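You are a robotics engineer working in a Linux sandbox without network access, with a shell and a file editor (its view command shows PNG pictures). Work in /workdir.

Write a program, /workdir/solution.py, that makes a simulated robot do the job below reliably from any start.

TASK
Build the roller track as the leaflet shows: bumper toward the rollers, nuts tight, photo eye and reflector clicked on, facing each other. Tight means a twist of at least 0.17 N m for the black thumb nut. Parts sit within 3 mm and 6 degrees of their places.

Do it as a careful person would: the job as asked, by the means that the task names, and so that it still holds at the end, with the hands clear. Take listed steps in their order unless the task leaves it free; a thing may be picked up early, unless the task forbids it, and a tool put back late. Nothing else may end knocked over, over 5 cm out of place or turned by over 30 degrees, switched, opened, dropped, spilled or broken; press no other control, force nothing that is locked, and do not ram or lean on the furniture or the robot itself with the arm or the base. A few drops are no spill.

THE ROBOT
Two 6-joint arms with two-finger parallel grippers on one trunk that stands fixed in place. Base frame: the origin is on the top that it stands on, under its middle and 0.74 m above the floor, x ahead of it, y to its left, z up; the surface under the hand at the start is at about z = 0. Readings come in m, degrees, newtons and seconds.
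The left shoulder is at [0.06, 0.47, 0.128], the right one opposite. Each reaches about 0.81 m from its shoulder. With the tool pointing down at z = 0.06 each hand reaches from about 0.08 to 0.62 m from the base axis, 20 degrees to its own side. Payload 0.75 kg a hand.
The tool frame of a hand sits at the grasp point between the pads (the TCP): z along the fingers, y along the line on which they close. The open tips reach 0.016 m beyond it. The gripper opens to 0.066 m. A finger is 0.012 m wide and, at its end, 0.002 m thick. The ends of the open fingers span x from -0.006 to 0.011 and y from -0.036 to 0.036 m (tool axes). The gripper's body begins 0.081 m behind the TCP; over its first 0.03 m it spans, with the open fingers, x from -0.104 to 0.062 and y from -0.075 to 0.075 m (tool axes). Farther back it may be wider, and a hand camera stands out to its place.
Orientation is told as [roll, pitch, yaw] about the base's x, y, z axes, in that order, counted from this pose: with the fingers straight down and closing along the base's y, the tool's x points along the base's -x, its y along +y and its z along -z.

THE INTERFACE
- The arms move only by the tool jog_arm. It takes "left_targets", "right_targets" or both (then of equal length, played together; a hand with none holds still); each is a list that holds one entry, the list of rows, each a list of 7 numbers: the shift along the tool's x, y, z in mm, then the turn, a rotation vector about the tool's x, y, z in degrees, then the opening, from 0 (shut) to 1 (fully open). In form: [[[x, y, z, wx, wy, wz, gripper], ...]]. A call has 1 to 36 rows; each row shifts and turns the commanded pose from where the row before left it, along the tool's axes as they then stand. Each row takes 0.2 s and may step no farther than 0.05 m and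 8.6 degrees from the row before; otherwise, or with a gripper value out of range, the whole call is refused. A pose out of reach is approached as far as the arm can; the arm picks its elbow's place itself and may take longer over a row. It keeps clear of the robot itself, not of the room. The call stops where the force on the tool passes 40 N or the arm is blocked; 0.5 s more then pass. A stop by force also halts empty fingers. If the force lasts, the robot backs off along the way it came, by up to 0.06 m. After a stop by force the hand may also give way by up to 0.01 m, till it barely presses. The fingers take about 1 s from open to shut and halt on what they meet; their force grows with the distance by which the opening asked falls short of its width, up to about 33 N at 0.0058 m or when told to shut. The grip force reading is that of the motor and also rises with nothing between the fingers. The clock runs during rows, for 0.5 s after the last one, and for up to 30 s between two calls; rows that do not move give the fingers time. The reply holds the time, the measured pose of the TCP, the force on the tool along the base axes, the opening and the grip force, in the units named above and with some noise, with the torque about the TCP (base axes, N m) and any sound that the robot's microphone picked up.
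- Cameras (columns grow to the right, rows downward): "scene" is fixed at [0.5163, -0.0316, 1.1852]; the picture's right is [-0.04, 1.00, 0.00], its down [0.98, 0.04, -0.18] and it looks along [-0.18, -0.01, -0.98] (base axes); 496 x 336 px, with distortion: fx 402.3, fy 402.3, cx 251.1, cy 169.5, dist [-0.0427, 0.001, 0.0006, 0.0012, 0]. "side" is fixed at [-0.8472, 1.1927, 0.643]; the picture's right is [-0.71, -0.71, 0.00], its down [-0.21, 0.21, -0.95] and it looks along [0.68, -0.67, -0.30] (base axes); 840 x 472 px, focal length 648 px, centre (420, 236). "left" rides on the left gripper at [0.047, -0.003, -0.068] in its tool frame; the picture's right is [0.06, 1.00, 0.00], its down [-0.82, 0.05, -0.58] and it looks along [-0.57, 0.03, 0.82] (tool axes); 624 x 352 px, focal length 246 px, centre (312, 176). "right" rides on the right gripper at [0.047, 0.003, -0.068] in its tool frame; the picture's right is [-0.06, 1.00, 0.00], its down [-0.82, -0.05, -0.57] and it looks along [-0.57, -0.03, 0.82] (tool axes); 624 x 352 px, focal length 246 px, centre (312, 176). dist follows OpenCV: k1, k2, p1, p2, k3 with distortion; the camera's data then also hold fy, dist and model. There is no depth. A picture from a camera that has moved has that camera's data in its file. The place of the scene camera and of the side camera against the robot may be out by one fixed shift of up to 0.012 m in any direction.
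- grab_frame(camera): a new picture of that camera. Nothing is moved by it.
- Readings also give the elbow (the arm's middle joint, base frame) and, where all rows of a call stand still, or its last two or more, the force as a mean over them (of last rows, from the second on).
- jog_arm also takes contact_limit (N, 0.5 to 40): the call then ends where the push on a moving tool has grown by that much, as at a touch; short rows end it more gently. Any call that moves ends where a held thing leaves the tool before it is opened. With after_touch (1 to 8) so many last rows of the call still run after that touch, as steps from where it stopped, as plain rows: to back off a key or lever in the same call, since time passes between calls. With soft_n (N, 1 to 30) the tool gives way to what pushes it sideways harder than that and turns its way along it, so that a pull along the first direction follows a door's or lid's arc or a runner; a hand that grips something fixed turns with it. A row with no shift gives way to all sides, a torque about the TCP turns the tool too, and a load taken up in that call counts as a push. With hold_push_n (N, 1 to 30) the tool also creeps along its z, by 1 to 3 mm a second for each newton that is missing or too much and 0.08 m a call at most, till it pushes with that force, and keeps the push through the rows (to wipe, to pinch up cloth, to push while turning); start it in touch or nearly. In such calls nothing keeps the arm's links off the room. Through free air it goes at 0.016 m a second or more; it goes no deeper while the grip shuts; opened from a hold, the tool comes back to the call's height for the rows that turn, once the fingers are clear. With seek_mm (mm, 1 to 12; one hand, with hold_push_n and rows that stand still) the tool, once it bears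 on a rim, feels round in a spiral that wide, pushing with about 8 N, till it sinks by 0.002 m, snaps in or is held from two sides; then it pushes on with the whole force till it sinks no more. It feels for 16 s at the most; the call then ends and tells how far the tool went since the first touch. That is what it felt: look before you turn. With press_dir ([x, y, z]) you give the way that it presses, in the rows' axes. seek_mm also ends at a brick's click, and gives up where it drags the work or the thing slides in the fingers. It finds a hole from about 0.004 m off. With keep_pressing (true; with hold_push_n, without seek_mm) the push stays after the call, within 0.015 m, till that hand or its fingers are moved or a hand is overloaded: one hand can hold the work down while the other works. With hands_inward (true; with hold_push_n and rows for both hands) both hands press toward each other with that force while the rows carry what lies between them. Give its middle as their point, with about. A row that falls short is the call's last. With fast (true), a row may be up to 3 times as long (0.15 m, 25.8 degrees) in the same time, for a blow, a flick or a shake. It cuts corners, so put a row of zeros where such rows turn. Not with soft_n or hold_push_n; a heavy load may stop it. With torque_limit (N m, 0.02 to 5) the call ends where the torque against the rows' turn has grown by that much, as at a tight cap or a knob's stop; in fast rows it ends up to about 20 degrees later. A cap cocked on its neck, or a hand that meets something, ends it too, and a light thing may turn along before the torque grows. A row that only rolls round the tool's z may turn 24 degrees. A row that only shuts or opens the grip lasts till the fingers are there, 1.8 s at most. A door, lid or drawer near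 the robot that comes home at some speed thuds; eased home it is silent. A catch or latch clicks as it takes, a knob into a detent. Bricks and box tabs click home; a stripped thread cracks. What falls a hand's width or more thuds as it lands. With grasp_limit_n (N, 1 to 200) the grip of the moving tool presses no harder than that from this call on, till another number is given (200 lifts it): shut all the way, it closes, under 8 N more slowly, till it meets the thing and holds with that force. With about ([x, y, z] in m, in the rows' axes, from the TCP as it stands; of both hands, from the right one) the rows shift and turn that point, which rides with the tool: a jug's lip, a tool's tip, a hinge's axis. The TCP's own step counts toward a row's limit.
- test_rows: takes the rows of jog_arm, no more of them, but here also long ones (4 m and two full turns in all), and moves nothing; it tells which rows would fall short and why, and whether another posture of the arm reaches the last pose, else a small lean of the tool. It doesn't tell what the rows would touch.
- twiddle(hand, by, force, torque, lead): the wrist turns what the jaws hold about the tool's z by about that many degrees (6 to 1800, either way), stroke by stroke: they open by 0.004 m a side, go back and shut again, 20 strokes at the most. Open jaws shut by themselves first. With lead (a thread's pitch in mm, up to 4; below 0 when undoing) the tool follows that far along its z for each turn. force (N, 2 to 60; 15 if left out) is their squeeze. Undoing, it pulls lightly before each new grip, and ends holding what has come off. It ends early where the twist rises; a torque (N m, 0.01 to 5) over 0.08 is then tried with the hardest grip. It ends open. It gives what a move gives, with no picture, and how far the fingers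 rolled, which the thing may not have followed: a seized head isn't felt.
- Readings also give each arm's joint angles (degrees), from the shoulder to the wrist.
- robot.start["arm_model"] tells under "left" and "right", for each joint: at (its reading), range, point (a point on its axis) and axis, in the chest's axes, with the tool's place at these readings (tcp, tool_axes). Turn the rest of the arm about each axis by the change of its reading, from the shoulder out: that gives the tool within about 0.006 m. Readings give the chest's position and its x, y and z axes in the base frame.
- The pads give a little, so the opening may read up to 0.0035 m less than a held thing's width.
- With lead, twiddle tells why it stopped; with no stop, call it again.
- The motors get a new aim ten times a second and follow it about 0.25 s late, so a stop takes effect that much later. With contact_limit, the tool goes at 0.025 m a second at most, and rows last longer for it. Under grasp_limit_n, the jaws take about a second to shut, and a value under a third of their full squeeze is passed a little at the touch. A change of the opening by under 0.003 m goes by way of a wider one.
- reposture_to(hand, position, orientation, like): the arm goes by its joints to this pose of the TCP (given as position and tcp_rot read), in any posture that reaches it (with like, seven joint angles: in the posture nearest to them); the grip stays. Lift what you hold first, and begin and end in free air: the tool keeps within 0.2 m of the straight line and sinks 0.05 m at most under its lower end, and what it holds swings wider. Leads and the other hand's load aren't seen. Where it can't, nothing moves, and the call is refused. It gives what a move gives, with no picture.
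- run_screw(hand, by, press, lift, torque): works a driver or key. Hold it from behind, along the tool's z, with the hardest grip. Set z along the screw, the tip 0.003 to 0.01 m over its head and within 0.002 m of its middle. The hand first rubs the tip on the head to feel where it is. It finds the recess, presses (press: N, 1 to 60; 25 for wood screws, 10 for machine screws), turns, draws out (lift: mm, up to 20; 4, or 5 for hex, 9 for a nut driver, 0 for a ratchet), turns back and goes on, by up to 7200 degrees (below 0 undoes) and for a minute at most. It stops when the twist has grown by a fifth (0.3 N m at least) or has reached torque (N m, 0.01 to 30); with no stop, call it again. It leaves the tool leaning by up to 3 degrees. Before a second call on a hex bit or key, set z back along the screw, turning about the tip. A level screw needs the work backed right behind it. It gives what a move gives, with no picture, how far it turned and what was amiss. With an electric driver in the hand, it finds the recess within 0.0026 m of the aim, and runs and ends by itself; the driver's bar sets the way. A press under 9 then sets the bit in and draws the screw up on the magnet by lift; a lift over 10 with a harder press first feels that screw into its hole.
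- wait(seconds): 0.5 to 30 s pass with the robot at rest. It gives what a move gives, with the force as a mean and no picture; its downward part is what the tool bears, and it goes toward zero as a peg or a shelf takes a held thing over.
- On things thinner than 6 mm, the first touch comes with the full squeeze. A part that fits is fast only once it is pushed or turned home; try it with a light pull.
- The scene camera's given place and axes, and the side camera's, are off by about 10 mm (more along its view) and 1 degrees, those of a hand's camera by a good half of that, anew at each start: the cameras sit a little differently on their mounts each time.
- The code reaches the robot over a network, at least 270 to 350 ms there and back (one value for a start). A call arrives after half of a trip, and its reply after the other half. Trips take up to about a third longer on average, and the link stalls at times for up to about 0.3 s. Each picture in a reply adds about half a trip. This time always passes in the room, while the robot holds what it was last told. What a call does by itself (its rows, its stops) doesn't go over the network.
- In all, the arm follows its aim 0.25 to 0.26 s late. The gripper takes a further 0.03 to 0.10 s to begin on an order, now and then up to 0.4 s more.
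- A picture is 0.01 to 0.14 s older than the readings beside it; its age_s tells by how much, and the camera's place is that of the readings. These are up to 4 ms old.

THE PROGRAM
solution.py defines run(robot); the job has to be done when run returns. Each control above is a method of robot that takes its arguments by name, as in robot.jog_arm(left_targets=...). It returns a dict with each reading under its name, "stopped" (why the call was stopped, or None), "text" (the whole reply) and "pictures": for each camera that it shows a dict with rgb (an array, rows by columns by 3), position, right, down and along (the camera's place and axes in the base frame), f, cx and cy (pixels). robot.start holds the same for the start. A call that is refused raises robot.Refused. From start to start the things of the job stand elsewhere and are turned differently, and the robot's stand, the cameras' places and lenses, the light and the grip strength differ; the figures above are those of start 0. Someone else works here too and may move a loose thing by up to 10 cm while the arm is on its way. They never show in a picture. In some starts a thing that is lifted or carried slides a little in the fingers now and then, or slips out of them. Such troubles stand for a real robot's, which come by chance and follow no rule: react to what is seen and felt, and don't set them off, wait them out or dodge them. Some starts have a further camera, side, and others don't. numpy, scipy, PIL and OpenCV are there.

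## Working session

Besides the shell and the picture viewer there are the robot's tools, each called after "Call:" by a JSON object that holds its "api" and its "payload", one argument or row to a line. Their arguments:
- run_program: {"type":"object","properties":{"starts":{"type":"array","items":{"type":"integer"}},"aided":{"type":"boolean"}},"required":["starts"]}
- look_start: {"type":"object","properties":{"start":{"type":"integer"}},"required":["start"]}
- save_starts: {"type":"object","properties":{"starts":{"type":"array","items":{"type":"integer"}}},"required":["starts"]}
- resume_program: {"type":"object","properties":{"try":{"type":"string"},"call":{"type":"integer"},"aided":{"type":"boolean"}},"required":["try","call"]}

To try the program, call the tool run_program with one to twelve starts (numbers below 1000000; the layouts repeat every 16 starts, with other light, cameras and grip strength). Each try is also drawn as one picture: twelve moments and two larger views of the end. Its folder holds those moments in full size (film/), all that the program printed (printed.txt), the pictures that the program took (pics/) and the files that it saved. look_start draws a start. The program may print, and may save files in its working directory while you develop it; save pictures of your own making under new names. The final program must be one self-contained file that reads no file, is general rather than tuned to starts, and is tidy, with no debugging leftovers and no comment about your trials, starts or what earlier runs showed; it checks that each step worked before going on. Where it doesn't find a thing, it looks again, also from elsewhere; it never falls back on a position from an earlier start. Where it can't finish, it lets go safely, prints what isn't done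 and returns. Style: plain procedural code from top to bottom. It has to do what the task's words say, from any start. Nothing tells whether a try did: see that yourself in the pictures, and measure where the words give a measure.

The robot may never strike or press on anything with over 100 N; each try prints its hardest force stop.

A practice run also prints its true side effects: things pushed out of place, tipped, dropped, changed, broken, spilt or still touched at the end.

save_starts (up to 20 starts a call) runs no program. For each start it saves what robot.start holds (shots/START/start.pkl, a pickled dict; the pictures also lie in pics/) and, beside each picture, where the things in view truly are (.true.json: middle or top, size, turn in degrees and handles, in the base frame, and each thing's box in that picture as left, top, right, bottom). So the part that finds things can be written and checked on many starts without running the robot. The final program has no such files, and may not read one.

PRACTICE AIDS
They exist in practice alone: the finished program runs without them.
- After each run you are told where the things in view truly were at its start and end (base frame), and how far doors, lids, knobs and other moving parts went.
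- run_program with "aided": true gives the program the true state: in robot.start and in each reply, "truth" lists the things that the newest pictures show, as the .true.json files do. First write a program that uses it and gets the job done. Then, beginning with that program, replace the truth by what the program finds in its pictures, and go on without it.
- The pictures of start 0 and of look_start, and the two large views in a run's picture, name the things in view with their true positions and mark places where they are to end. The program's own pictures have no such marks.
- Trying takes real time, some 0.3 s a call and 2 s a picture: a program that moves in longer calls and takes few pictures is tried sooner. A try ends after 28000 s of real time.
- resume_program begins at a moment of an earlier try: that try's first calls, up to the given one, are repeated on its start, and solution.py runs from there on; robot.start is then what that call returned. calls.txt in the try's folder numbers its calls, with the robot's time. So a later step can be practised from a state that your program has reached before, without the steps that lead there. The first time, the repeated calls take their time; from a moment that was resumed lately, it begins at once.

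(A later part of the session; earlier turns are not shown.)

```bash
cd /workdir && cat src/c_see.py
```

```text
# ---------------------------------------------------------------- matching shapes to pictures

def prepare(raw):
    """A picture without distortion, with its camera's pose as read and its edge strengths."""
    rgb = np.ascontiguousarray(raw['rgb'])
    f, centre = raw['f'], np.array([raw['cx'], raw['cy']]) - 0.5
    if 'dist' in raw:
        given = np.array([[f, 0, centre[0]], [0, raw['fy'], centre[1]], [0, 0, 1]])
        rgb = cv2.undistort(rgb, given, np.array(raw['dist'], float), None, np.array([[f, 0, centre[0]], [0, f, centre[1]], [0, 0, 1]]))
    tone = cv2.GaussianBlur(np.sqrt(rgb.astype(np.float32) + 4), (0, 0), 0.6)
    du, dv = (cv2.Sobel(tone, cv2.CV_32F, a, 1 - a, ksize=3, scale=1 / 8) for a in (1, 0))
    grain = max(0.02, float(np.median(norm(du))))
    read = frame(np.array(raw['right'], float), np.array(raw['along'], float), np.array(raw['position']) * 1000)
    du, dv = du / grain, dv / grain
    return dict(rgb=rgb, f=f, centre=centre, read=read, pose=read, ridges=ridges(du, dv), du=(32 * du).astype(np.int16), dv=(32 * dv).astype(np.int16))


def project(pic, points):
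    """Pixels of points given in the camera's frame."""
    return pic['centre'] + pic['f'] * points[..., :2] / np.maximum(points[..., 2:], 1)


def sample(image, pixels):
    count = pixels.size // 2
    padded = np.zeros((count // 100 + 1, 100, 2), np.float32)
    padded.reshape(-1, 2)[:count] = pixels.reshape(-1, 2)
    values = cv2.remap(image, padded, None, cv2.INTER_LINEAR).reshape(-1, *image.shape[2:])
    return values[:count].reshape(pixels.shape[:-1] + image.shape[2:])


def hidden(eye, points, solids, margin=0.0):
    """Which points lie behind or in one of the solids, as seen from the eye."""
    rays = points - eye
    length = norm(rays)
    rays = rays / length[:, None]
    out = np.zeros(len(points), bool)
    middles, farthest = np.reshape([corners[:2] for corners, _ in solids], (-1, 2, 3)).transpose(1, 0, 2) - eye
    passing = (middles @ rays.T) ** 2 > (norm(middles) ** 2 - (norm(farthest - middles) + 3) ** 2)[:, None]
    for k in np.flatnonzero(passing.any(1)):
        planes, near = solids[k][1], np.flatnonzero(passing[k] & ~out)
        slope = planes[:, :3] @ rays[near].T + 1e-9
        cross = -(planes[:, :3] @ eye + planes[:, 3] - margin)[:, None] / slope
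        enter = np.where(slope < 0, cross, 0).max(0)
        leave = np.where(slope > 0, cross, np.inf).min(0)
        out[near] = enter < np.minimum(leave, length[near])
    return out


def outline(pic, shape, T, others=(), gap=2.5):
    """Points and tangents, in the shape's frame, of the edges that the picture shows when the shape is at T."""
    view = inv(pic['pose']) @ T
    eye = inv(view)[:3, 3]
    edges = np.vstack(shape['edges'])
    sight = unit(eye - edges[:, :3])
    facing = np.maximum((sight * edges[:, 6:9]).sum(1), (sight * edges[:, 9:]).sum(1))
    found = [edges[(facing > 0.03) & (np.abs((sight * edges[:, 3:6]).sum(1)) < 0.97), :6]]
    for a, b, radius in shape['tubes']:
        axis = unit(b - a)
        out = eye - a - axis * ((eye - a) @ axis)
        if norm(out) > 2 * radius:
            near = radius / norm(out)
            for side in (-1, 1):
                rim = radius * (near * unit(out) + side * np.sqrt(1 - near ** 2) * np.cross(axis, unit(out)))
                found.append(edge(a + rim, b + rim, Z, Z)['edges'][0][:, :6])
    found = np.vstack(found)
    seen = carry(view, found[:, :3])
    pixels = project(pic, seen)
    ahead = project(pic, seen + found[:, 3:] @ view[:3, :3].T) - pixels
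    keep = (seen[:, 2] > 20) & (pixels > 3).all(1) & (pixels < np.array(pic['rgb'].shape[1::-1]) - 4).all(1)
    spacing = norm(ahead) * 2 / gap
    keep &= (np.arange(len(found)) * 0.618) % 1 < spacing
    found = found[keep]
    points = carry(T, found[:, :3])
    eye = pic['pose'][:3, 3]
    keep = ~hidden(eye, points, moved(dict(shape, edges=[], tubes=[]), T)['solids'] + list(others), -0.3)
    keep &= ~hidden(np.zeros(3), carry(inv(pic['pose']), points), pic.get('fingers', ()), pic.get('margin', 0.6))
    return found[keep]


def linearise(pic, T, found):
    """Pixels and normals of edge points, and how the pixels move with a small step of the shape in its own frame."""
    view = inv(pic['pose']) @ T
    R = view[:3, :3]
    seen = carry(view, found[:, :3])
    pixels = project(pic, seen)
    lens = np.zeros((len(seen), 2, 3))
    lens[:, 0, 0] = lens[:, 1, 1] = 1
    lens[:, :, 2] = -seen[:, :2] / seen[:, 2:]
    lens = (lens * (pic['f'] / seen[:, 2])[:, None, None]) @ R
    tangent = unit(np.einsum('nij,nj->ni', lens, found[:, 3:]))
    moves = np.concatenate([lens, np.radians(np.cross(found[:, None, :3], lens))], 2)
    return pixels, tangent[:, ::-1] * [1, -1], moves


def ridges(du, dv):
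    """The pixels that lie on edges: column, row, exact place as a complex number, and direction of the normal."""
    uu, uv, vv = (cv2.GaussianBlur(np.einsum('ijk,ijk->ij', a, b), (3, 3), 0) for a, b in ((du, du), (du, dv), (dv, dv)))
    strength = np.sqrt(np.einsum('ijk,ijk->ij', du, du) + np.einsum('ijk,ijk->ij', dv, dv))
    v, u = np.nonzero(strength > 4)
    turn, top = 0.5 * np.arctan2(2 * uv[v, u], uu[v, u] - vv[v, u]), strength[v, u]
    before, after = (sample(strength, np.c_[u + k * np.cos(turn), v + k * np.sin(turn)]) for k in (-1, 1))
    exact = u + 1j * v + np.exp(1j * turn) * 0.5 * (before - after) / np.minimum(before - 2 * top + after, -1e-6)
    return [column[(top >= before) & (top > after)] for column in (u, v, exact.astype(np.complex64), turn)]


def edge_field(pic, low, high, directions):
    """For each of these twelfths of a half turn, and each pixel in a window: the nearest edge pixel that has such a normal."""
    u, v, exact, turn = pic['ridges']
    inside = (u >= low[0]) & (u < high[0]) & (v >= low[1]) & (v < high[1])
    u, v, exact, turn = u[inside] - low[0], v[inside] - low[1], exact[inside] - complex(*low), turn[inside]
    field = np.full((len(directions), high[1] - low[1], high[0] - low[0]), -1e3, np.complex64)
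    for layer, k in zip(field, directions):
        mine = np.cos(2 * (turn - k * np.pi / 12)) > 0.83
        if mine.any():
            blank = np.ones(layer.shape, np.uint8)
            blank[v[mine], u[mine]] = 0
            layer[:] = exact[mine][cv2.distanceTransformWithLabels(blank, cv2.DIST_L2, 3, labelType=cv2.DIST_LABEL_PIXEL)[1] - 1]
    return field


def telling(normals, moves, spread):
    """Weights that let the few points which alone fix some direction count as much as the many on long edges."""
    J = np.einsum('ni,nij->nj', normals, moves) @ spread
    share = np.ones(len(J))
    for _ in range(3):
        share = np.sqrt(share * ((J @ np.linalg.inv((J.T * share) @ J / len(J) + 0.3 * np.eye(J.shape[1]))) * J).sum(1) + 1e-9)
        share = np.minimum(share / share.mean(), 4)
    return share / share.mean()


def search(pic, pixels, normals, moves, spread, tries):
    """Likely steps of the shape, best first: many random steps within the spread are each drawn to the nearest edges."""
    share = telling(normals, moves, spread).cumsum()
    pick = np.searchsorted(share, (np.arange(150) + 0.5) / 150 * share[-1])
    pixels, normals, moves = pixels[pick], normals[pick] @ [1, 1j], moves[pick] @ spread
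    low, high = np.clip([(pixels - 3 * norm(moves)).min(0) - 8, (pixels + 3 * norm(moves)).max(0) + 8], 0, pic['rgb'].shape[1::-1]).astype(int)
    directions, layer = np.unique((np.angle(normals) * 12 / np.pi).round() % 12, return_inverse=True)
    field = edge_field(pic, low, high, directions)
    height, width = field.shape[1:]
    layer = layer * height * width
    moves = (moves[:, 0] + 1j * moves[:, 1]).astype(np.complex64)
    pixels, normals = ((pixels - low) @ [1, 1j]).astype(np.complex64), normals.astype(np.complex64).conj()
    J = (moves * normals[:, None]).real
    free = J.shape[1]
    pairs = (J[:, :, None] * J[:, None, :]).reshape(len(J), -1)
    wide = float(np.sqrt((J ** 2).sum(1).mean()))
    steps = np.random.default_rng(0).normal(size=(int(np.clip(40 * wide, 60, 900)), free)).astype(np.float32) * 1.2
    steps[0] = 0
    for soft in (5, 4, 3, 3, 2, 2, 1.5, 1.5, 1, 1, 1):
        soft = min(soft, max(1, 0.6 * wide))
        at = pixels + steps @ moves.T
        way = field.ravel()[layer + (at.imag + 0.5).astype(int).clip(0, height - 1) * width + (at.real + 0.5).astype(int).clip(0, width - 1)] - at
        near = 1 / (1 + (way.real ** 2 + way.imag ** 2) / (2 * soft * soft))
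        merit = near.mean(1) - 0.003 * (steps ** 2).sum(1)
        order = np.argsort(-merit)[:max(60, int(0.75 * len(steps)))]
        steps, trust, way = steps[order], near[order] ** 2 / (soft * soft), (way[order] * normals).real
        told = (trust @ pairs).reshape(-1, free, free) + np.eye(free, dtype=np.float32)
        steps = steps + np.float32(1.3) * np.linalg.solve(told, ((trust * way) @ J - steps)[..., None])[..., 0]
    chosen = steps[:1]
    for candidate in steps:
        if len(chosen) < tries and np.abs((chosen - candidate) @ J.T).max(1).min() > 1.5:
            chosen = np.vstack([chosen, candidate])
    return chosen @ spread.T


def nearest_edges(pic, pixels, normals, reach):
    """For each point, the way along its normal to the most likely edge, and how clear that edge is."""
    ways = np.arange(-reach - 1, reach + 1.1, 0.5)
    line = pixels[:, None] + normals[:, None] * ways[:, None]
    du, dv = sample(pic['du'], line) / 32, sample(pic['dv'], line) / 32
    nu, nv = normals[:, 0, None, None], normals[:, 1, None, None]
    across, along = norm(du * nu + dv * nv), norm(du * nv - dv * nu)
    clear = across ** 2 / (across ** 2 + 25) * (across ** 2 / (across ** 2 + along ** 2 + 1e-6)) ** 3
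    peak = (across[:, 2:-2] >= across[:, 1:-3]) & (across[:, 2:-2] > across[:, 3:-1])
    best = (peak * clear[:, 2:-2] * np.exp(-(ways[2:-2] / reach) ** 2 * 1.5)).argmax(1) + 2
    rows = np.arange(len(best))
    before, top, after = (across[rows, best + k] for k in (-2, 0, 2))
    way = ways[best] + np.clip(0.5 * (before - after) / np.minimum(before - 2 * top + after, -1e-6), -0.5, 0.5)
    return way, clear[rows, best] * peak[rows, best - 2]


def settle(pic, T, found, origin, spread):
    """Refines a pose on the nearest edges. Gives it with the share of its outline that shows, and what the picture tells."""
    weight = np.linalg.inv(spread @ spread.T + 1e-6 * np.eye(6))
    for reach in (2.5, 2, 1.5):
        pixels, normals, moves = linearise(pic, T, found)
        way, clear = nearest_edges(pic, pixels, normals, reach)
        J = np.einsum('ni,nij->nj', normals, moves)
        off, change = unstep(inv(origin) @ T), np.zeros(6)
        for _ in range(3):
            trust = clear / (1 + ((way - J @ change) / (0.4 * reach)) ** 2) ** 2 * min(1, 150 / len(J))
            told = (J.T * trust) @ J
            change = np.linalg.solve(told + weight, (J.T * trust) @ way - weight @ off)
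        T = T @ step(change)
    off = off + change
    match = float(np.mean(telling(normals, moves, spread) * clear * np.exp(-((way - J @ change) / 0.9) ** 2)))
    seen = off + np.linalg.solve(told + 1e-6 * np.eye(6), (J.T * trust) @ (way - J @ change))
    return dict(pose=T, match=match, merit=match - 0.003 * off @ weight @ off, told=told, seen=seen, count=len(found))


def track(pic, shape, T, spread, others=(), tries=3, origin=None):
    """Matches a shape to a picture, near the pose T. The columns of spread are the likely steps in the shape's frame."""
    best = dict(pose=T, match=0.0, merit=-1.0, told=np.zeros((6, 6)), seen=np.zeros(6), count=0)
    found = outline(pic, shape, T, others)
    if len(found) < 8:
        return best
    for start in search(pic, *linearise(pic, T, found), spread, tries):
        start = T @ step(start)
        shown = outline(pic, shape, start, others)
        if len(shown) >= 8:
            best = max(best, settle(pic, start, shown, *(origin or (T, spread))), key=lambda fit: fit['merit'])
    return best


def hunt(pic, shape, T, spread, others=()):
    """Like track, but starts from several poses where the spread covers many pixels."""
    found = outline(pic, shape, T, others)
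    wide = np.sqrt(((linearise(pic, T, found)[2] @ spread) ** 2).sum((1, 2)).mean()) if len(found) else 0
    if wide < 12:
        return track(pic, shape, T, spread, others)
    starts = np.random.default_rng(1).normal(size=(min(int(wide / 3), 12), 6)) * 0.6
    starts[0] = 0
    fits = [track(pic, shape, T @ step(spread @ start), 0.6 * spread, others, 3, (T, spread)) for start in starts]
    best = max(fits, key=lambda fit: fit['merit'])
    return max(best, track(pic, shape, best['pose'], spread * 5 / wide, others, 3, (T, spread)), key=lambda fit: fit['merit'])
```

```bash
cd /workdir && cat src/d_arm.py
```

```text
# ---------------------------------------------------------------- the arms and what is known of them

HANDS = ('left', 'right')
SHOULDER = dict(left=np.array([60, 470, 128.0]), right=np.array([60, -470, 128.0]))
MOUNT = dict(left=frame([0.0597, 0.9982, 0], [-0.5735, 0.0342, 0.8185], [47.1, -2.86, -69.3]),
             right=frame([-0.0597, 0.9982, 0], [-0.5735, -0.0342, 0.8185], [46.8, 2.8, -67.9]))
SLACK = np.array([0.18, 0.64, 0.46, 0.13, 0.2, 0.18])   # friction lets each joint rest this many degrees from its aim
SHAKE = np.array([0.1, 0.17, 0.17, 0.12, 0.17, 0.17])   # and each move ends about this far off
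SAG = np.array([0, 0.4, 0.2, 0, 0, 0])
LOCAL = np.array([0.4, 0.4, 0.4, 0.12, 0.12, 0.12])     # what offsets of the joints leave unexplained
ERRORS = dict(left=slice(0, 15), right=slice(15, 30))   # of each arm: six joint offsets, a shift of its base, a local error
arms = {}
world = {}


class Setback(Exception):
    """A step did not go as planned and has to be taken up again."""


def joints(hand, T):
    """Waist, shoulder, elbow and the three wrist joints, for one pose or many."""
    wrist = T[..., :3, 3] - 199.8 * T[..., :3, 2] - SHOULDER[hand]
    waist = np.arctan2(wrist[..., 1], wrist[..., 0])
    bend = np.arccos(np.clip((norm(wrist) ** 2 - 306 ** 2 - 300 ** 2) / (2 * 306 * 300), -1, 1))
    lift = np.arctan2(norm(wrist[..., :2]), wrist[..., 2]) - np.arctan2(300 * np.sin(bend), 306 + 300 * np.cos(bend))
    across = np.stack([-np.sin(waist), np.cos(waist), 0 * waist], -1)
    forearm = np.stack([np.sin(lift + bend) * np.cos(waist), np.sin(lift + bend) * np.sin(waist), np.cos(lift + bend)], -1)
    R = np.stack([np.cross(across, forearm), across, forearm], -2) @ T[..., :3, :3]
    return np.degrees(np.stack([waist, lift, bend, np.arctan2(R[..., 1, 2], R[..., 0, 2]), np.arccos(np.clip(R[..., 2, 2], -1, 1)),
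                                np.arctan2(R[..., 2, 1], -R[..., 2, 0])], -1))


def links(hand, angles):
    """The pose behind each joint's link. The last is the tool's."""
    poses = [pose(SHOULDER[hand])]
    for axis, turn, length in zip((Z, Y, Y, Z, Y, Z), angles, (0, 306, 300, 0, 0, 199.8)):
        poses.append(poses[-1] @ pose(turn=axis * turn) @ pose(length * Z))
    return poses


def true_pose(hand, read):
    error = world['errors'][ERRORS[hand]]
    return shifted(links(hand, joints(hand, read) + error[:6])[-1], error[6:9]) @ step(error[9:])


def joints_for(hand, T):
    """The joint readings at which the tool truly is at T."""
    error = world['errors'][ERRORS[hand]]
    return joints(hand, shifted(T @ inv(step(error[9:])), -error[6:9])) - error[:6]


def tool(hand):
    return true_pose(hand, arms[hand]['read'])


def strain(hand, T):
    """Zero for an easy pose, growing toward the limits of the joints, and endless beyond them."""
    angles = joints_for(hand, T)
    left = np.minimum(angles - [-160, -85, 20, -100, 15, -168], [160, 78, 158, 100, 122, 168] - angles)
    return np.where(left.min(-1) < 0, np.inf, (np.maximum(0, 1 - left / [10, 10, 30, 40, 12, 30]) ** 2).sum(-1))


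def note(reply):
    for hand in HANDS:
        if hand + '_position' in reply:
            read = pose(np.array(reply[hand + '_position']) * 1000)
            read[:3, :3] = Rotation.from_euler('xyz', reply[hand + '_tcp_rot'], degrees=True).as_matrix() * [-1, 1, -1]
            arms[hand].update(read=read, opening=reply[hand + '_opening'] * 1000, force=np.array(reply[hand + '_ft_force']))
    world['heard'] += ''.join(reply['text'].split('heard:')[1:])
    return reply


def held(hand):
    return next((thing for thing in world['things'] if thing['on'] == hand), None)


def lose(thing, why):
    world['lost'] = middle(thing)
    world['things'] = [t for t in world['things'] if t is not thing]
    raise Setback(f"the {thing['kind']} {why}")


def play(hand, aims, grip=None, **options):
    """Sends the aims as rows. Gives the reply to the last call."""
    arm = arms[hand]
    arm['grip'] = arm['grip'] if grip is None else float(np.clip(grip / 66, 0, 1))
    for first in range(0, len(aims), 36):
        part = aims[first:first + 36]
        rows = [unstep(inv(a) @ b).round(4).tolist() + [arm['grip']] for a, b in zip([arm['aim']] + part, part)]
        reply = note(world['robot'].jog_arm(**{hand + '_targets': [rows]}, **options))
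        arm['aim'] = part[-1]
        if reply['stopped']:
            lose_aim(hand)
            break
    for thing in filter(None, map(held, HANDS)):
        if arms[thing['on']]['opening'] < thing['width'] - 5:
            lose(thing, 'slipped out of the fingers')
    if reply['stopped'] and 'torque_limit' not in options:
        raise Setback(reply['stopped'])
    return reply


def lose_aim(hand):
    """After a stop, or a move that the robot steered itself, the aim is about where the tool is."""
    arms[hand].update(aim=arms[hand]['read'], sag=0.5 * SAG, sag_doubt=SLACK ** 2)


def spaced(poses, mm, degrees):
    """Poses along the straight legs between the given ones, in steps no longer than these."""
    out = []
    for a, b in zip(poses, poses[1:]):
        leg = unstep(inv(a) @ b)
        count = int(max(norm(leg[:3]) / mm, norm(leg[3:]) / degrees)) + 1
        out += [a @ step(leg * (k + 1) / count) for k in range(count)]
    return out


def follow(hand, path, grip=None, mm=45.0, free=True, **options):
    """Moves the tool through true poses. Each joint's aim leads by what its friction takes, and makes up for its sag."""
    arm = arms[hand]
    first = at = joints(hand, arm['read'])
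    lead, aims = np.zeros(6), [arm['aim']]
    for T in spaced([tool(hand)] + path, mm * 0.8, 6.5):
        wanted = joints_for(hand, T)
        lead = (lead + (wanted - at) * SLACK / SHAKE).clip(-SLACK, SLACK)
        at = wanted
        aims.append(links(hand, wanted + lead - arm['sag'])[-1])
    reply = play(hand, spaced(aims, 49, 8.5), grip, **options)
    if free and norm(arm['read'][:3, 3] - arm['aim'][:3, 3]) > 25:
        lose_aim(hand)
    elif free:
        doubt = arm['sag_doubt'] + SHAKE ** 2 * (0.06 + np.abs(at - first).max() / 15)
        gain = doubt / (doubt + SHAKE ** 2)
        arm['sag'] = arm['sag'] + gain * (joints(hand, arm['read']) - at).clip(-2, 2)
        arm['sag_doubt'] = doubt * (1 - gain)
    return reply


def hold_at(hand, T, mm=0.6, high=2.0, tries=6, point=(0, 0, 0)):
    """Brings the tool to T, until a point of the tool is that near to its place, sideways and in height."""
    for _ in range(tries):
        off = (carry(tool(hand), np.reshape(point, (-1, 3))) - carry(T, np.reshape(point, (-1, 3))))
        if norm(off[:, :2]).max() < mm and np.abs(off[:, 2]).max() < high:
            return True
        follow(hand, [T])
    return False


def within_reach(hand, T):
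    """The pose, drawn toward the shoulder as far as is needed."""
    wrist = T[:3, 3] - 199.8 * T[:3, 2] - SHOULDER[hand]
    out = norm(wrist[:2])
    return shifted(T, np.r_[wrist[:2] / out * min(0, np.sqrt(max(590 ** 2 - wrist[2] ** 2, 0)) - out), 0])


def look(hand):
    """A picture from a hand's camera, with the best guess of where it was taken."""
    arm, local = arms[hand], slice(ERRORS[hand].stop - 6, ERRORS[hand].stop)
    pic = prepare(world['robot'].grab_frame(camera=hand)['pictures'][hand])
    arm['read'] = pic['read'] @ inv(MOUNT[hand])
    way = unstep(inv(arm['looked']) @ arm['read'])
    kept = np.ones(33)
    kept[local] = np.exp(-norm(way[:3]) / 150 - norm(way[3:]) / 40)
    world['errors'] = world['errors'] * kept
    world['doubt'] = world['doubt'] * np.outer(kept, kept)
    world['doubt'][local, local] += np.diag((1 - kept[local] ** 2) * LOCAL ** 2)
    arm['looked'] = arm['read']
    pic.update(hand=hand, pose=tool(hand) @ arm['mount'], fingers=moved(fingers(arm['opening']), inv(arm['mount']))['solids'])
    return pic


def find_mount(hand, pic):
    """Where the camera truly sits, from the fingers in its picture."""
    pic = dict(pic, pose=MOUNT[hand], fingers=())
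    fits = [track(pic, finger_edges(arms[hand]['opening']), pose(z * Z), np.diag([4, 3, 3, 0.4, 0.4, 0.4])) for z in range(-15, 16, 5)]
    best = max(fits, key=lambda fit: fit['match'])
    arms[hand]['mount'] = inv(best['pose']) @ MOUNT[hand]
    return best['match']


def sight_bed(pic):
    """Matches the bed to a hand's picture, and learns from it where the bed is and how the arm's readings err."""
    hand, bed = pic['hand'], world['bed']
    angles = joints(hand, arms[hand]['read']) + world['errors'][ERRORS[hand]][:6]
    turns = [adjoint(T) @ np.r_[0, 0, 0, axis] for T, axis in zip(links(hand, angles), (Z, Y, Y, Z, Y, Z))]
    H = np.zeros((6, 33))
    H[:, ERRORS[hand]] = -adjoint(inv(bed)) @ np.c_[np.transpose(turns), np.eye(6)[:, :3], adjoint(tool(hand))]
    H[[0, 1, 5], [30, 31, 32]] = 1
    spread = np.linalg.cholesky(H @ world['doubt'] @ H.T)
    fit = hunt(pic, built(), bed, 1.5 * spread, blocking(pic, [t for t in world['things'] if not part_of_frame(t)], False))
    if fit['match'] > 0.36:
        world['doubt'] = np.linalg.inv(np.linalg.inv(world['doubt']) + H.T @ fit['told'] @ H)
        change = world['doubt'] @ H.T @ fit['told'] @ fit['seen']
        world['errors'] = world['errors'] + np.r_[change[:30], 0, 0, 0]
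        world['bed'] = bed @ pose((change[30], change[31], 0), change[32] * Z)
        pic['pose'] = tool(hand) @ arms[hand]['mount']
    return fit['match']


def begin(robot):
    arm_doubt = np.r_[1, 0.6, 0.6, 3, 2.2, 2.2, 6, 4, 1.5, LOCAL]
    world.update(robot=robot, things=[], bed=pose(-999 * Z), heard='', lost=None, misses=[], bare=False, surveys=-1, errors=np.zeros(33), doubt=np.diag(np.r_[arm_doubt, arm_doubt, 10, 10, 1.5] ** 2))
    for hand in HANDS:
        arms[hand] = dict(grip=1.0, mount=MOUNT[hand])
    note(robot.start)
    for hand in HANDS:
        lose_aim(hand)
        arms[hand]['looked'] = arms[hand]['read']
```

```bash
cd /workdir && cat src/e_plan.py src/f_move.py
```

```text
# ---------------------------------------------------------------- the parts, and how to hold them

def grips(points, closings, approach, turns, depth, width, fee=0.0, end=0):
    """Tool poses in a part's frame, each with the width held and a cost. The fingertips reach depth beyond the point.

    It costs more if one of the part's ends, at x = +-end, is out of the camera's view.
    """
    out = []
    for point in points:
        for closing in closings:
            for turn in turns:
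                along = carry(spin(closing, turn), approach(closing))
                T = frame(np.cross(closing, along), along, point) @ pose((-3.2, 0, depth - 16))
                blind = carry(inv(T), np.outer((-end, end), X))[:, 0].max() > 40
                out.append((T, width, fee + 0.6 * (min(abs(turn), 90) / 45) ** 2 + (point[0] / 60) ** 2 + 1.5 * (end > 0 and blind)))
    return out


def kind(shape, count, handles, twins, entry, span, faint=0.36):
    """Twins are the turns that leave a part as it was. It starts to go in, at x = +-span, when it is entry above its place.

    A picture shows the part if more than the share faint of its outline is found.
    """
    points = cloud(shape)
    poses, widths, fees = (np.array(column) for column in zip(*handles))
    return dict(shape=shape, count=count, cloud=points, middle=(points.min(0) + points.max(0)) / 2, twins=np.array(twins),
                grips=poses, widths=widths, fees=fees, entry=entry, keys=np.outer((-span, span), X), small=span == 0, faint=faint)


def bar_grips(height, depth, thickness):
    stations, leans = (0, -35, 35, -70, 70), np.arange(-45, 46, 7.5)
    return (grips([(x, 0, height) for x in stations], (Y, -Y), lambda closing: -Z, leans, depth, 14)
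            + grips([(x, 0, thickness - height) for x in stations], (Y, -Y), lambda closing: Z, leans, depth, 14)
            + grips([(x, 0, thickness / 2) for x in stations], (Z, -Z), lambda closing: Y, leans, 2.5, thickness)
            + grips([(x, 0, thickness / 2) for x in stations], (Z, -Z), lambda closing: -Y, leans, 2.5, thickness))


def head_grips(across, along):
    leans = range(-180, 180, 10)
    return (grips([(0, 0, 21)], (Y, -Y), lambda closing: -Z, leans, 4, across)
            + grips([(0, 0, 21)], (X, -X), lambda closing: -Z, leans, 4, along, 0.5))


ROUND = range(0, 360, 15)
HALF_TURN = [np.eye(4), spin(Z, 180)]
ROLLER_GRIPS = grips([(x, 0, 0) for x in (0, -20, 20, -28, 28)], [carry(spin(X, a), Y) for a in ROUND],
                     lambda closing: np.cross(X, closing), range(-45, 46, 15), 4.5, 20, end=55)
STOP_GRIPS = (grips([(x, 3, 41) for x in (0, -18, 18, -32, 32)], (Y, -Y), lambda closing: -Z, np.arange(-45, 46, 7.5), 6, 12)
              + grips([(x, 0, 26) for x in (0, -25, 25, -50, 50)], (Z, -Z), lambda closing: -Y, range(-30, 31, 15), 1.5, 52)
              + grips([(x, 0, 26) for x in (0, -25, 25, -50, 50)], (Z, -Z), lambda closing: Y, range(-30, 31, 15), 1.5, 52))
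ROLLER_TWINS = [flip @ spin(X, a) for flip in HALF_TURN for a in ROUND]
KINDS = {
    'strip': kind(STRIP, 2, bar_grips(11, 6, 20), HALF_TURN, 48, 105, 0.45),
    'steel roller': kind(ROLLER, 6, ROLLER_GRIPS, ROLLER_TWINS, 11, 65, 0.14),
    'orange roller': kind(ROLLER, 2, ROLLER_GRIPS, ROLLER_TWINS, 11, 65, 0.22),
    'end stop': kind(STOP, 1, STOP_GRIPS, [np.eye(4)], 33, 68),
    'rail': kind(RAIL, 2, bar_grips(8, 4.5, 12), HALF_TURN, 28, 105),
    'nut': kind(NUT, 4, grips([(0, 0, 8.5)], [carry(spin(Z, a), Y) for a in ROUND], lambda closing: -Z, range(-180, 180, 10), 4.5, 23.2),
                [spin(Z, a) for a in ROUND], 16, 0),
    'photo eye': kind(EYE, 1, head_grips(25.4, 25), [np.eye(4)], 9, 0),
    'reflector': kind(REFLECTOR, 1, head_grips(29.2, 17), [np.eye(4)], 9, 0)}
CLICKING = ('photo eye', 'reflector')
BED_CLOUD = cloud(BED)


def where(thing):
    """The pose of a thing, which is kept in the frame of what bears it: a hand, the bed or the table."""
    base = tool(thing['on']) if thing['on'] in HANDS else world['bed'] if thing['on'] == 'bed' else np.eye(4)
    return base @ thing['pose']


def hand_over(thing, bearer):
    T = where(thing)
    thing.update(on=bearer, pose=np.eye(4))
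    thing['pose'] = inv(where(thing)) @ T


def solids_of(thing):
    return moved(dict(KINDS[thing['kind']]['shape'], edges=[], tubes=[]), where(thing))['solids']


def middle(thing):
    return carry(where(thing), KINDS[thing['kind']]['middle'])


def fixtures():
    """Points on what stands tall: the leaflet, the wall behind it, the camera's pole and the feet of the arms."""
    rod = moved(cylinder(0, 0, 24, 0, 450), pose(90 * Z, -15 * Y))
    feet = [cylinder(x, y, radius, 0, top) for x, y, _ in SHOULDER.values() for radius, top in ((105, 15), (65, 130))]
    wall = moved(join(LEAFLET, block((172, 173), (-750, 750), (0, 480)), block((20, 170), (-150, 150), (0, 20))), world['leaflet'])
    return np.vstack([cloud(join(rod, cylinder(0, 0, 50, 0, 50), cylinder(0, 0, 38, 50, 105), *feet), 8), cloud(wall, 12)])


def obstacles(but=None):
    things = [carry(where(t), KINDS[t['kind']]['cloud']) for t in world['things'] if t is not but and t['on'] not in HANDS]
    return np.vstack([world['fixtures'], carry(world['bed'], BED_CLOUD), *things])


@functools.cache
def gripper(width, opening):
    """The solids of a hand whose fingers move between the width and the opening."""
    swept = zip(fingers(width)['solids'], fingers(opening)['solids'])
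    return join(BODY, *(solid(np.vstack([a[0], b[0]])) for a, b in swept))['solids']


def clearance(T, solids, points, floor=0.0):
    """How far the solids, at T, stay from the points and from the floor, up to 20 mm."""
    least, local = 20.0, carry(inv(T), points)
    for corners, planes in solids:
        near = local[(local[:, 2] > corners[:, 2].min() - 20) & (local[:, 2] < corners[:, 2].max() + 20)]
        near = near[((near > corners.min(0) - 20) & (near < corners.max(0) + 20)).all(1)]
        least = min(least, 2 * (carry(T, corners)[:, 2].min() - floor), (near @ planes[:, :3].T + planes[:, 3]).max(1).min(initial=20))
    return least


def crowding(T, width, points, floor):
    """The cost of standing at T with the fingers around something this wide, and the best opening for it."""
    points = points[norm(points - carry(T, -70 * Z)) < 210]
    best = (-np.inf, width)
    for gap in (8, 5, 3.5, 2):
        if gap > best[0]:
            best = max(best, (min(gap, clearance(T, gripper(width, width + 2 * gap), points, floor)), width + 2 * gap))
    return (np.inf if best[0] < -3 else (max(0, 6 - best[0]) / 3) ** 2), best[1]


def effort(hand, T, rise):
    """The cost of working at T and this far above it, for one pose or many. It counts a steep view as best."""
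    slant = np.degrees(np.arccos(-T[..., 2, :3] @ MOUNT[hand][:3, 2]))
    lean = np.degrees(np.arccos(np.clip(-T[..., 2, 2], -1, 1)))
    cost = np.maximum(strain(hand, T), strain(hand, shifted(T, rise * Z))) * 2 + (np.maximum(0, slant - 50) / 15) ** 2
    return np.where(lean > 56, np.inf, cost + 0.3 * (lean / 45) ** 2)


def plan_place(hand, thing, grip, width, goal, points, bound=np.inf):
    """The best of the twin poses at a goal for a thing in this grip: its cost, the thing's pose and the opening."""
    twins = goal @ KINDS[thing['kind']]['twins']
    costs, best = effort(hand, twins @ grip, KINDS[thing['kind']]['entry'] + 10), (bound, None, None)
    for k in np.argsort(costs)[:12]:
        if costs[k] < best[0]:
            cost, opening = crowding(twins[k] @ grip, width, points, 0)
            best = min(best, (costs[k] + cost, twins[k], opening), key=lambda way: way[0])
    return best


def takings(thing, hand):
    """The cost of each grip on a thing as it lies, without regard to what is around it. A held thing has only the one."""
    its = KINDS[thing['kind']]
    if thing['on'] in HANDS:
        return np.where((np.arange(len(its['fees'])) == thing['k']) & (hand == thing['on']), 0, np.inf)
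    return its['fees'] + effort(hand, where(thing) @ its['grips'], 45)


def puttings(thing, hand, goal):
    its = KINDS[thing['kind']]
    return effort(hand, (goal @ its['twins'])[:, None] @ its['grips'], its['entry'] + 10).min(0)


def hold(thing, hand, k, points):
    """One grip on a thing, with what it costs to get the fingers there."""
    its, T = KINDS[thing['kind']], where(thing)
    cost, opening = crowding(T @ its['grips'][k], its['widths'][k], points, carry(T, its['cloud'])[:, 2].min())
    cost += max(0, 8 - clearance(T @ its['grips'][k] @ pose(-35 * Z), BODY['solids'], world['fixtures'])) / 2
    return dict(cost=cost, thing=thing, hand=hand, k=k, grip=its['grips'][k], width=its['widths'][k], opening=opening)


def plan_move(thing, goal, bound=25.0):
    """The best hand and grip for taking a thing straight to a goal, or None."""
    points, ways, best = obstacles(thing), [], None
    for hand in HANDS:
        taking = takings(thing, hand)
        ways += [(cost, taking[k], hand, k) for k, cost in enumerate(taking + puttings(thing, hand, goal))]
    for least, taking, hand, k in sorted(ways)[:150]:
        if least < bound - 0.05:
            way = hold(thing, hand, k, points)
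            if least + way['cost'] < bound:
                putting, end, _ = plan_place(hand, thing, way['grip'], way['width'], goal, points, bound - taking - way['cost'])
                if end is not None:
                    bound = taking + way['cost'] + putting
                    best = dict(way, cost=bound)
    return best


@functools.cache
def gripper_cloud(width):
    return cloud(dict(solids=gripper(width, width + 20)), 7)


def plan_meeting(its, left, right):
    """The cost, and a part's pose in the air, for holding it in these two grips at once."""
    a, b = its['grips'][[left, right]]
    room = clearance(inv(a) @ b, gripper(its['widths'][right], its['widths'][right] + 20), gripper_cloud(its['widths'][left]), -np.inf)
    between = frame(carry(a, -100 * Z) - carry(b, -100 * Z), -a[:3, 2] - b[:3, 2], (a[:3, 3] + b[:3, 3]) / 2)
    spots = np.array([pose((290, 0, 170), yaw * Z) for yaw in (90, 60, 120, 30, 150)]) @ inv(between)
    costs = 2 * strain('left', spots @ a) + 2 * strain('right', spots @ b) + 0.1 * np.arange(5)
    return (np.inf if room < 10 else costs.min() + (20 - room) / 5), spots[costs.argmin()]


def plan_handover(thing, goal, bound=25.0):
    """The best way to a goal with a change of hands in the air, or None."""
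    its, points, best = KINDS[thing['kind']], obstacles(thing), None
    tips, bodies = its['grips'][:, :3, 3], (its['grips'] @ [0, 0, -100, 1])[:, :3]
    apart = (norm(tips[:, None] - tips) > 30) & (norm(bodies[:, None] - bodies) > 135) & (its['grips'][:, :3, 2] @ its['grips'][:, :3, 2].T > -0.5)
    for giver, taker in (HANDS, HANDS[::-1]):
        taking, putting = takings(thing, giver), its['fees'] + puttings(thing, taker, goal)
        first = functools.cache(lambda k: hold(thing, giver, k, points))
        last = functools.cache(lambda k: plan_place(taker, thing, its['grips'][k], its['widths'][k], goal, points)[0] + its['fees'][k])
        least = np.where(apart, taking[:, None] + putting, np.inf)
        for a, b in zip(*np.unravel_index(np.argsort(least, None)[:2000], least.shape)):
            if least[a, b] < bound and taking[a] + first(a)['cost'] + last(b) < bound:
                cost, spot = plan_meeting(its, *((a, b) if giver == 'left' else (b, a)))
                cost += taking[a] + first(a)['cost'] + last(b)
                if cost < bound:
                    bound, best = cost, dict(first(a), cost=cost, meeting=spot, then=dict(hold(thing, taker, b, points), opening=its['widths'][b] + 20))
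    return best


def free_spots(thing):
    """Poses on the bare table, with room around them, in which a thing can rest."""
    its, points = KINDS[thing['kind']], obstacles(thing)
    room = 2 * cv2.distanceTransform((world['bare'] & ~covered(points[points[:, 2] < 150])).astype(np.uint8), cv2.DIST_L2, 3)
    grid = np.dstack([*np.mgrid[100:500:30, -420:421:30], np.zeros((14, 29))]).reshape(-1, 3)
    grid = grid[np.argsort(np.maximum(*(norm(grid - SHOULDER[hand]) for hand in HANDS)))]
    spots = []
    for rest in (spin(Z, a) @ face for a in range(0, 360, 30) for face in FACES + [spin(Y, -90)] * its['small']):
        T = rest @ pose(-its['middle'])
        T = shifted(T, -carry(T, its['cloud'])[:, 2].min() * Z)
        rooms = room[cells(grid[:, None] + carry(T, its['cloud'][::7]))].min(1)
        spots += [shifted(T, point) for point in grid[rooms > 25][:12]]
    return spots


def plan_relay(thing, goal, bound=25.0):
    """The best way to a goal for a thing that is put down on the way and taken anew, or None."""
    its, ranked, best = KINDS[thing['kind']], [], None
    taking = np.array([takings(thing, hand) for hand in HANDS])
    putting = np.array([its['fees'] + puttings(thing, hand, goal) for hand in HANDS])
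    for spot in free_spots(thing):
        there = np.array([effort(hand, spot @ its['grips'], 45) for hand in HANDS])
        fee = 1 + 3 * (spot[2, 2] < 0.9)
        ranked.append((fee + (taking + there).min() + (there + putting).min(), fee, spot))
    for least, fee, spot in sorted(ranked, key=lambda way: way[0])[:25]:
        first = least < bound - 0.3 and plan_move(thing, spot, bound - fee)
        last = first and plan_move(dict(thing, on='table', pose=spot), goal, bound - fee - first['cost'])
        if last:
            bound = fee + first['cost'] + last['cost']
            best = dict(first, cost=bound, spot=spot)
    return best


def plan(things, goal):
    """The best way of getting one of the things to a goal: straight, from hand to hand, or by way of the table."""
    best = dict(cost=25.0)
    for planner, fee in ((plan_move, 0), (plan_handover, 2), (plan_relay, 3)):
        for thing in things:
            if best['cost'] > 2 * fee and not (planner is plan_handover and KINDS[thing['kind']]['small']):
                way = planner(thing, goal, best['cost'] - fee)
                best = dict(way, cost=way['cost'] + fee) if way else best
    if 'thing' not in best:
        raise Setback(f"no grip suits the {things[0]['kind']}")
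    return best


def places():
    """What the leaflet puts where, step by step, in the bed's frame."""
    return [[('strip', pose((0, y, 18.1))) for y in (-65, 65)],
            [('orange roller' if k > 5 else 'steel roller', pose((35 * (k - 3.5), 0, 30.1), 90 * Z)) for k in range(8)],
            [('end stop', pose((161.9, 0, 9.4), 90 * Z))],
            [('rail', pose((0, y, 38.1))) for y in (-65, 65)],
            [('nut', pose((x, y, 50.1))) for x in (-105, 105) for y in (-65, 65)],
            [('photo eye', pose((42, -97, 36.7), 90 * Z)), ('reflector', pose((42, 97, 36.7), -90 * Z))]]


# ---------------------------------------------------------------- getting about and looking

def route(hand, a, b, bow):
    """Poses from a to b. The tool turns as the joints would turn it, and its way is bowed aside by the given vector."""
    first, last = joints_for(hand, a), joints_for(hand, b)
    nearest = min(250, *(norm((T[:3, 3] - SHOULDER[hand])[:2]) for T in (a, b)))
    path = []
    for share in np.linspace(0, 1, int(max(norm(b[:3, 3] - a[:3, 3]) / 33, np.abs(last - first).max() / 6.3)) + 2)[1:-1]:
        T = links(hand, first + share * (last - first))[-1]
        T[:3, 3] = a[:3, 3] + share * (b[:3, 3] - a[:3, 3]) + np.sin(np.pi * share) ** 0.7 * np.array(bow)
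        out = (T[:3, 3] - SHOULDER[hand]) * [1, 1, 0]
        path.append(within_reach(hand, shifted(T, unit(out) * max(0, nearest - norm(out)))))
    return [a] + path + [b]


def travel(hand, goal, grip=None, height=130):
    """Goes up, across and down to a pose, around whatever stands tall."""
    a, b = (within_reach(hand, shifted(T, max(0, height - T[2, 3]) * Z)) for T in (tool(hand), goal))
    solids, load = gripper(0, 66), held(hand)
    if load:
        points = KINDS[load['kind']]['cloud']
        solids = solids + moved(block(*zip(points.min(0), points.max(0))), load['pose'])['solids']
    best = (-np.inf, None)
    for bow in ((0, 0, 0), (0, 0, 50), (-50, 0, 30), (50, 0, 30), (-110, 0, 70), (110, 0, 70), (-50, 0, 170)):
        path = route(hand, a, b, bow)
        rooms = [clearance(T, solids, world['fixtures'], 70) for T in path]
        best = max(best, (min(rooms) - norm(bow) / 100, path), key=lambda way: way[0])
        if min(rooms) >= min(rooms[0], rooms[-1]) - 2:
            break
    return follow(hand, best[1] + [goal], grip)


def park(hand):
    """Takes a hand out of the way of the other one and of the scene camera."""
    T = pose((250, SHOULDER[hand][1], 270), 180 * Y)
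    if norm(tool(hand)[:3, 3] - T[:3, 3]) > 30:
        travel(hand, T)


def other(hand):
    return HANDS[hand == 'left']


def part_of_frame(thing):
    return thing['on'] == 'bed' and thing['kind'] in ('strip', 'rail')


def built():
    """The bed with the strips and rails that it already bears."""
    return join(BED, *(moved(KINDS[t['kind']]['shape'], t['pose']) for t in world['things'] if part_of_frame(t)))


def blocking(pic, things, bed=True):
    """The solids that may hide something in a picture."""
    shapes = [(KINDS[t['kind']]['shape'], where(t)) for t in things] + [(BED, world['bed'])] * bed
    if 'hand' in pic:
        hand = other(pic['hand'])
        shapes.append((join(BODY, fingers(arms[hand]['opening'])), tool(hand)))
    return [item for shape, T in shapes for item in moved(dict(shape, edges=[], tubes=[]), T)['solids']]


def observe(thing, pic, mm, degrees):
    """Matches a thing to a picture, and keeps its pose if it shows."""
    its, T = KINDS[thing['kind']], where(thing)
    start, spread = T, loose(T, its['middle'], mm, degrees)
    if thing['kind'] == 'steel roller' and thing['on'] not in HANDS:
        start, spread = on_shine(pic, T, spread)
    fit = hunt(pic, its['shape'], start, spread, blocking(pic, [t for t in world['things'] if t is not thing]))
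    if fit['match'] > its['faint']:
        thing['pose'] = thing['pose'] @ inv(T) @ fit['pose']
    return fit['match'] > its['faint']


def observe_held(thing, pic):
    """Matches a thing in the fingers. It may have slid along the pads, which is looked into if it suits worse than before."""
    its, T, best = KINDS[thing['kind']], where(thing), dict(merit=-9)
    others = blocking(pic, [t for t in world['things'] if t is not thing])
    for mm, degrees in (((1.5, 0.6, 1.5), (1, 2, 0.8)), ((7, 0.6, 5), (1.5, 7, 1))):
        spread = loose(thing['pose'], carry(inv(thing['pose']), 10 * Z), np.array(mm), np.array(degrees))
        fit = hunt(pic, its['shape'], T, spread, others)
        best = fit if fit['merit'] > best['merit'] + 0.03 else best
        if best['match'] > 0.88 * thing['match']:
            break
    if best['match'] > its['faint']:
        thing.update(pose=thing['pose'] @ inv(T) @ best['pose'], match=max(best['match'], 0.5))
    return best['match'] > its['faint']
```

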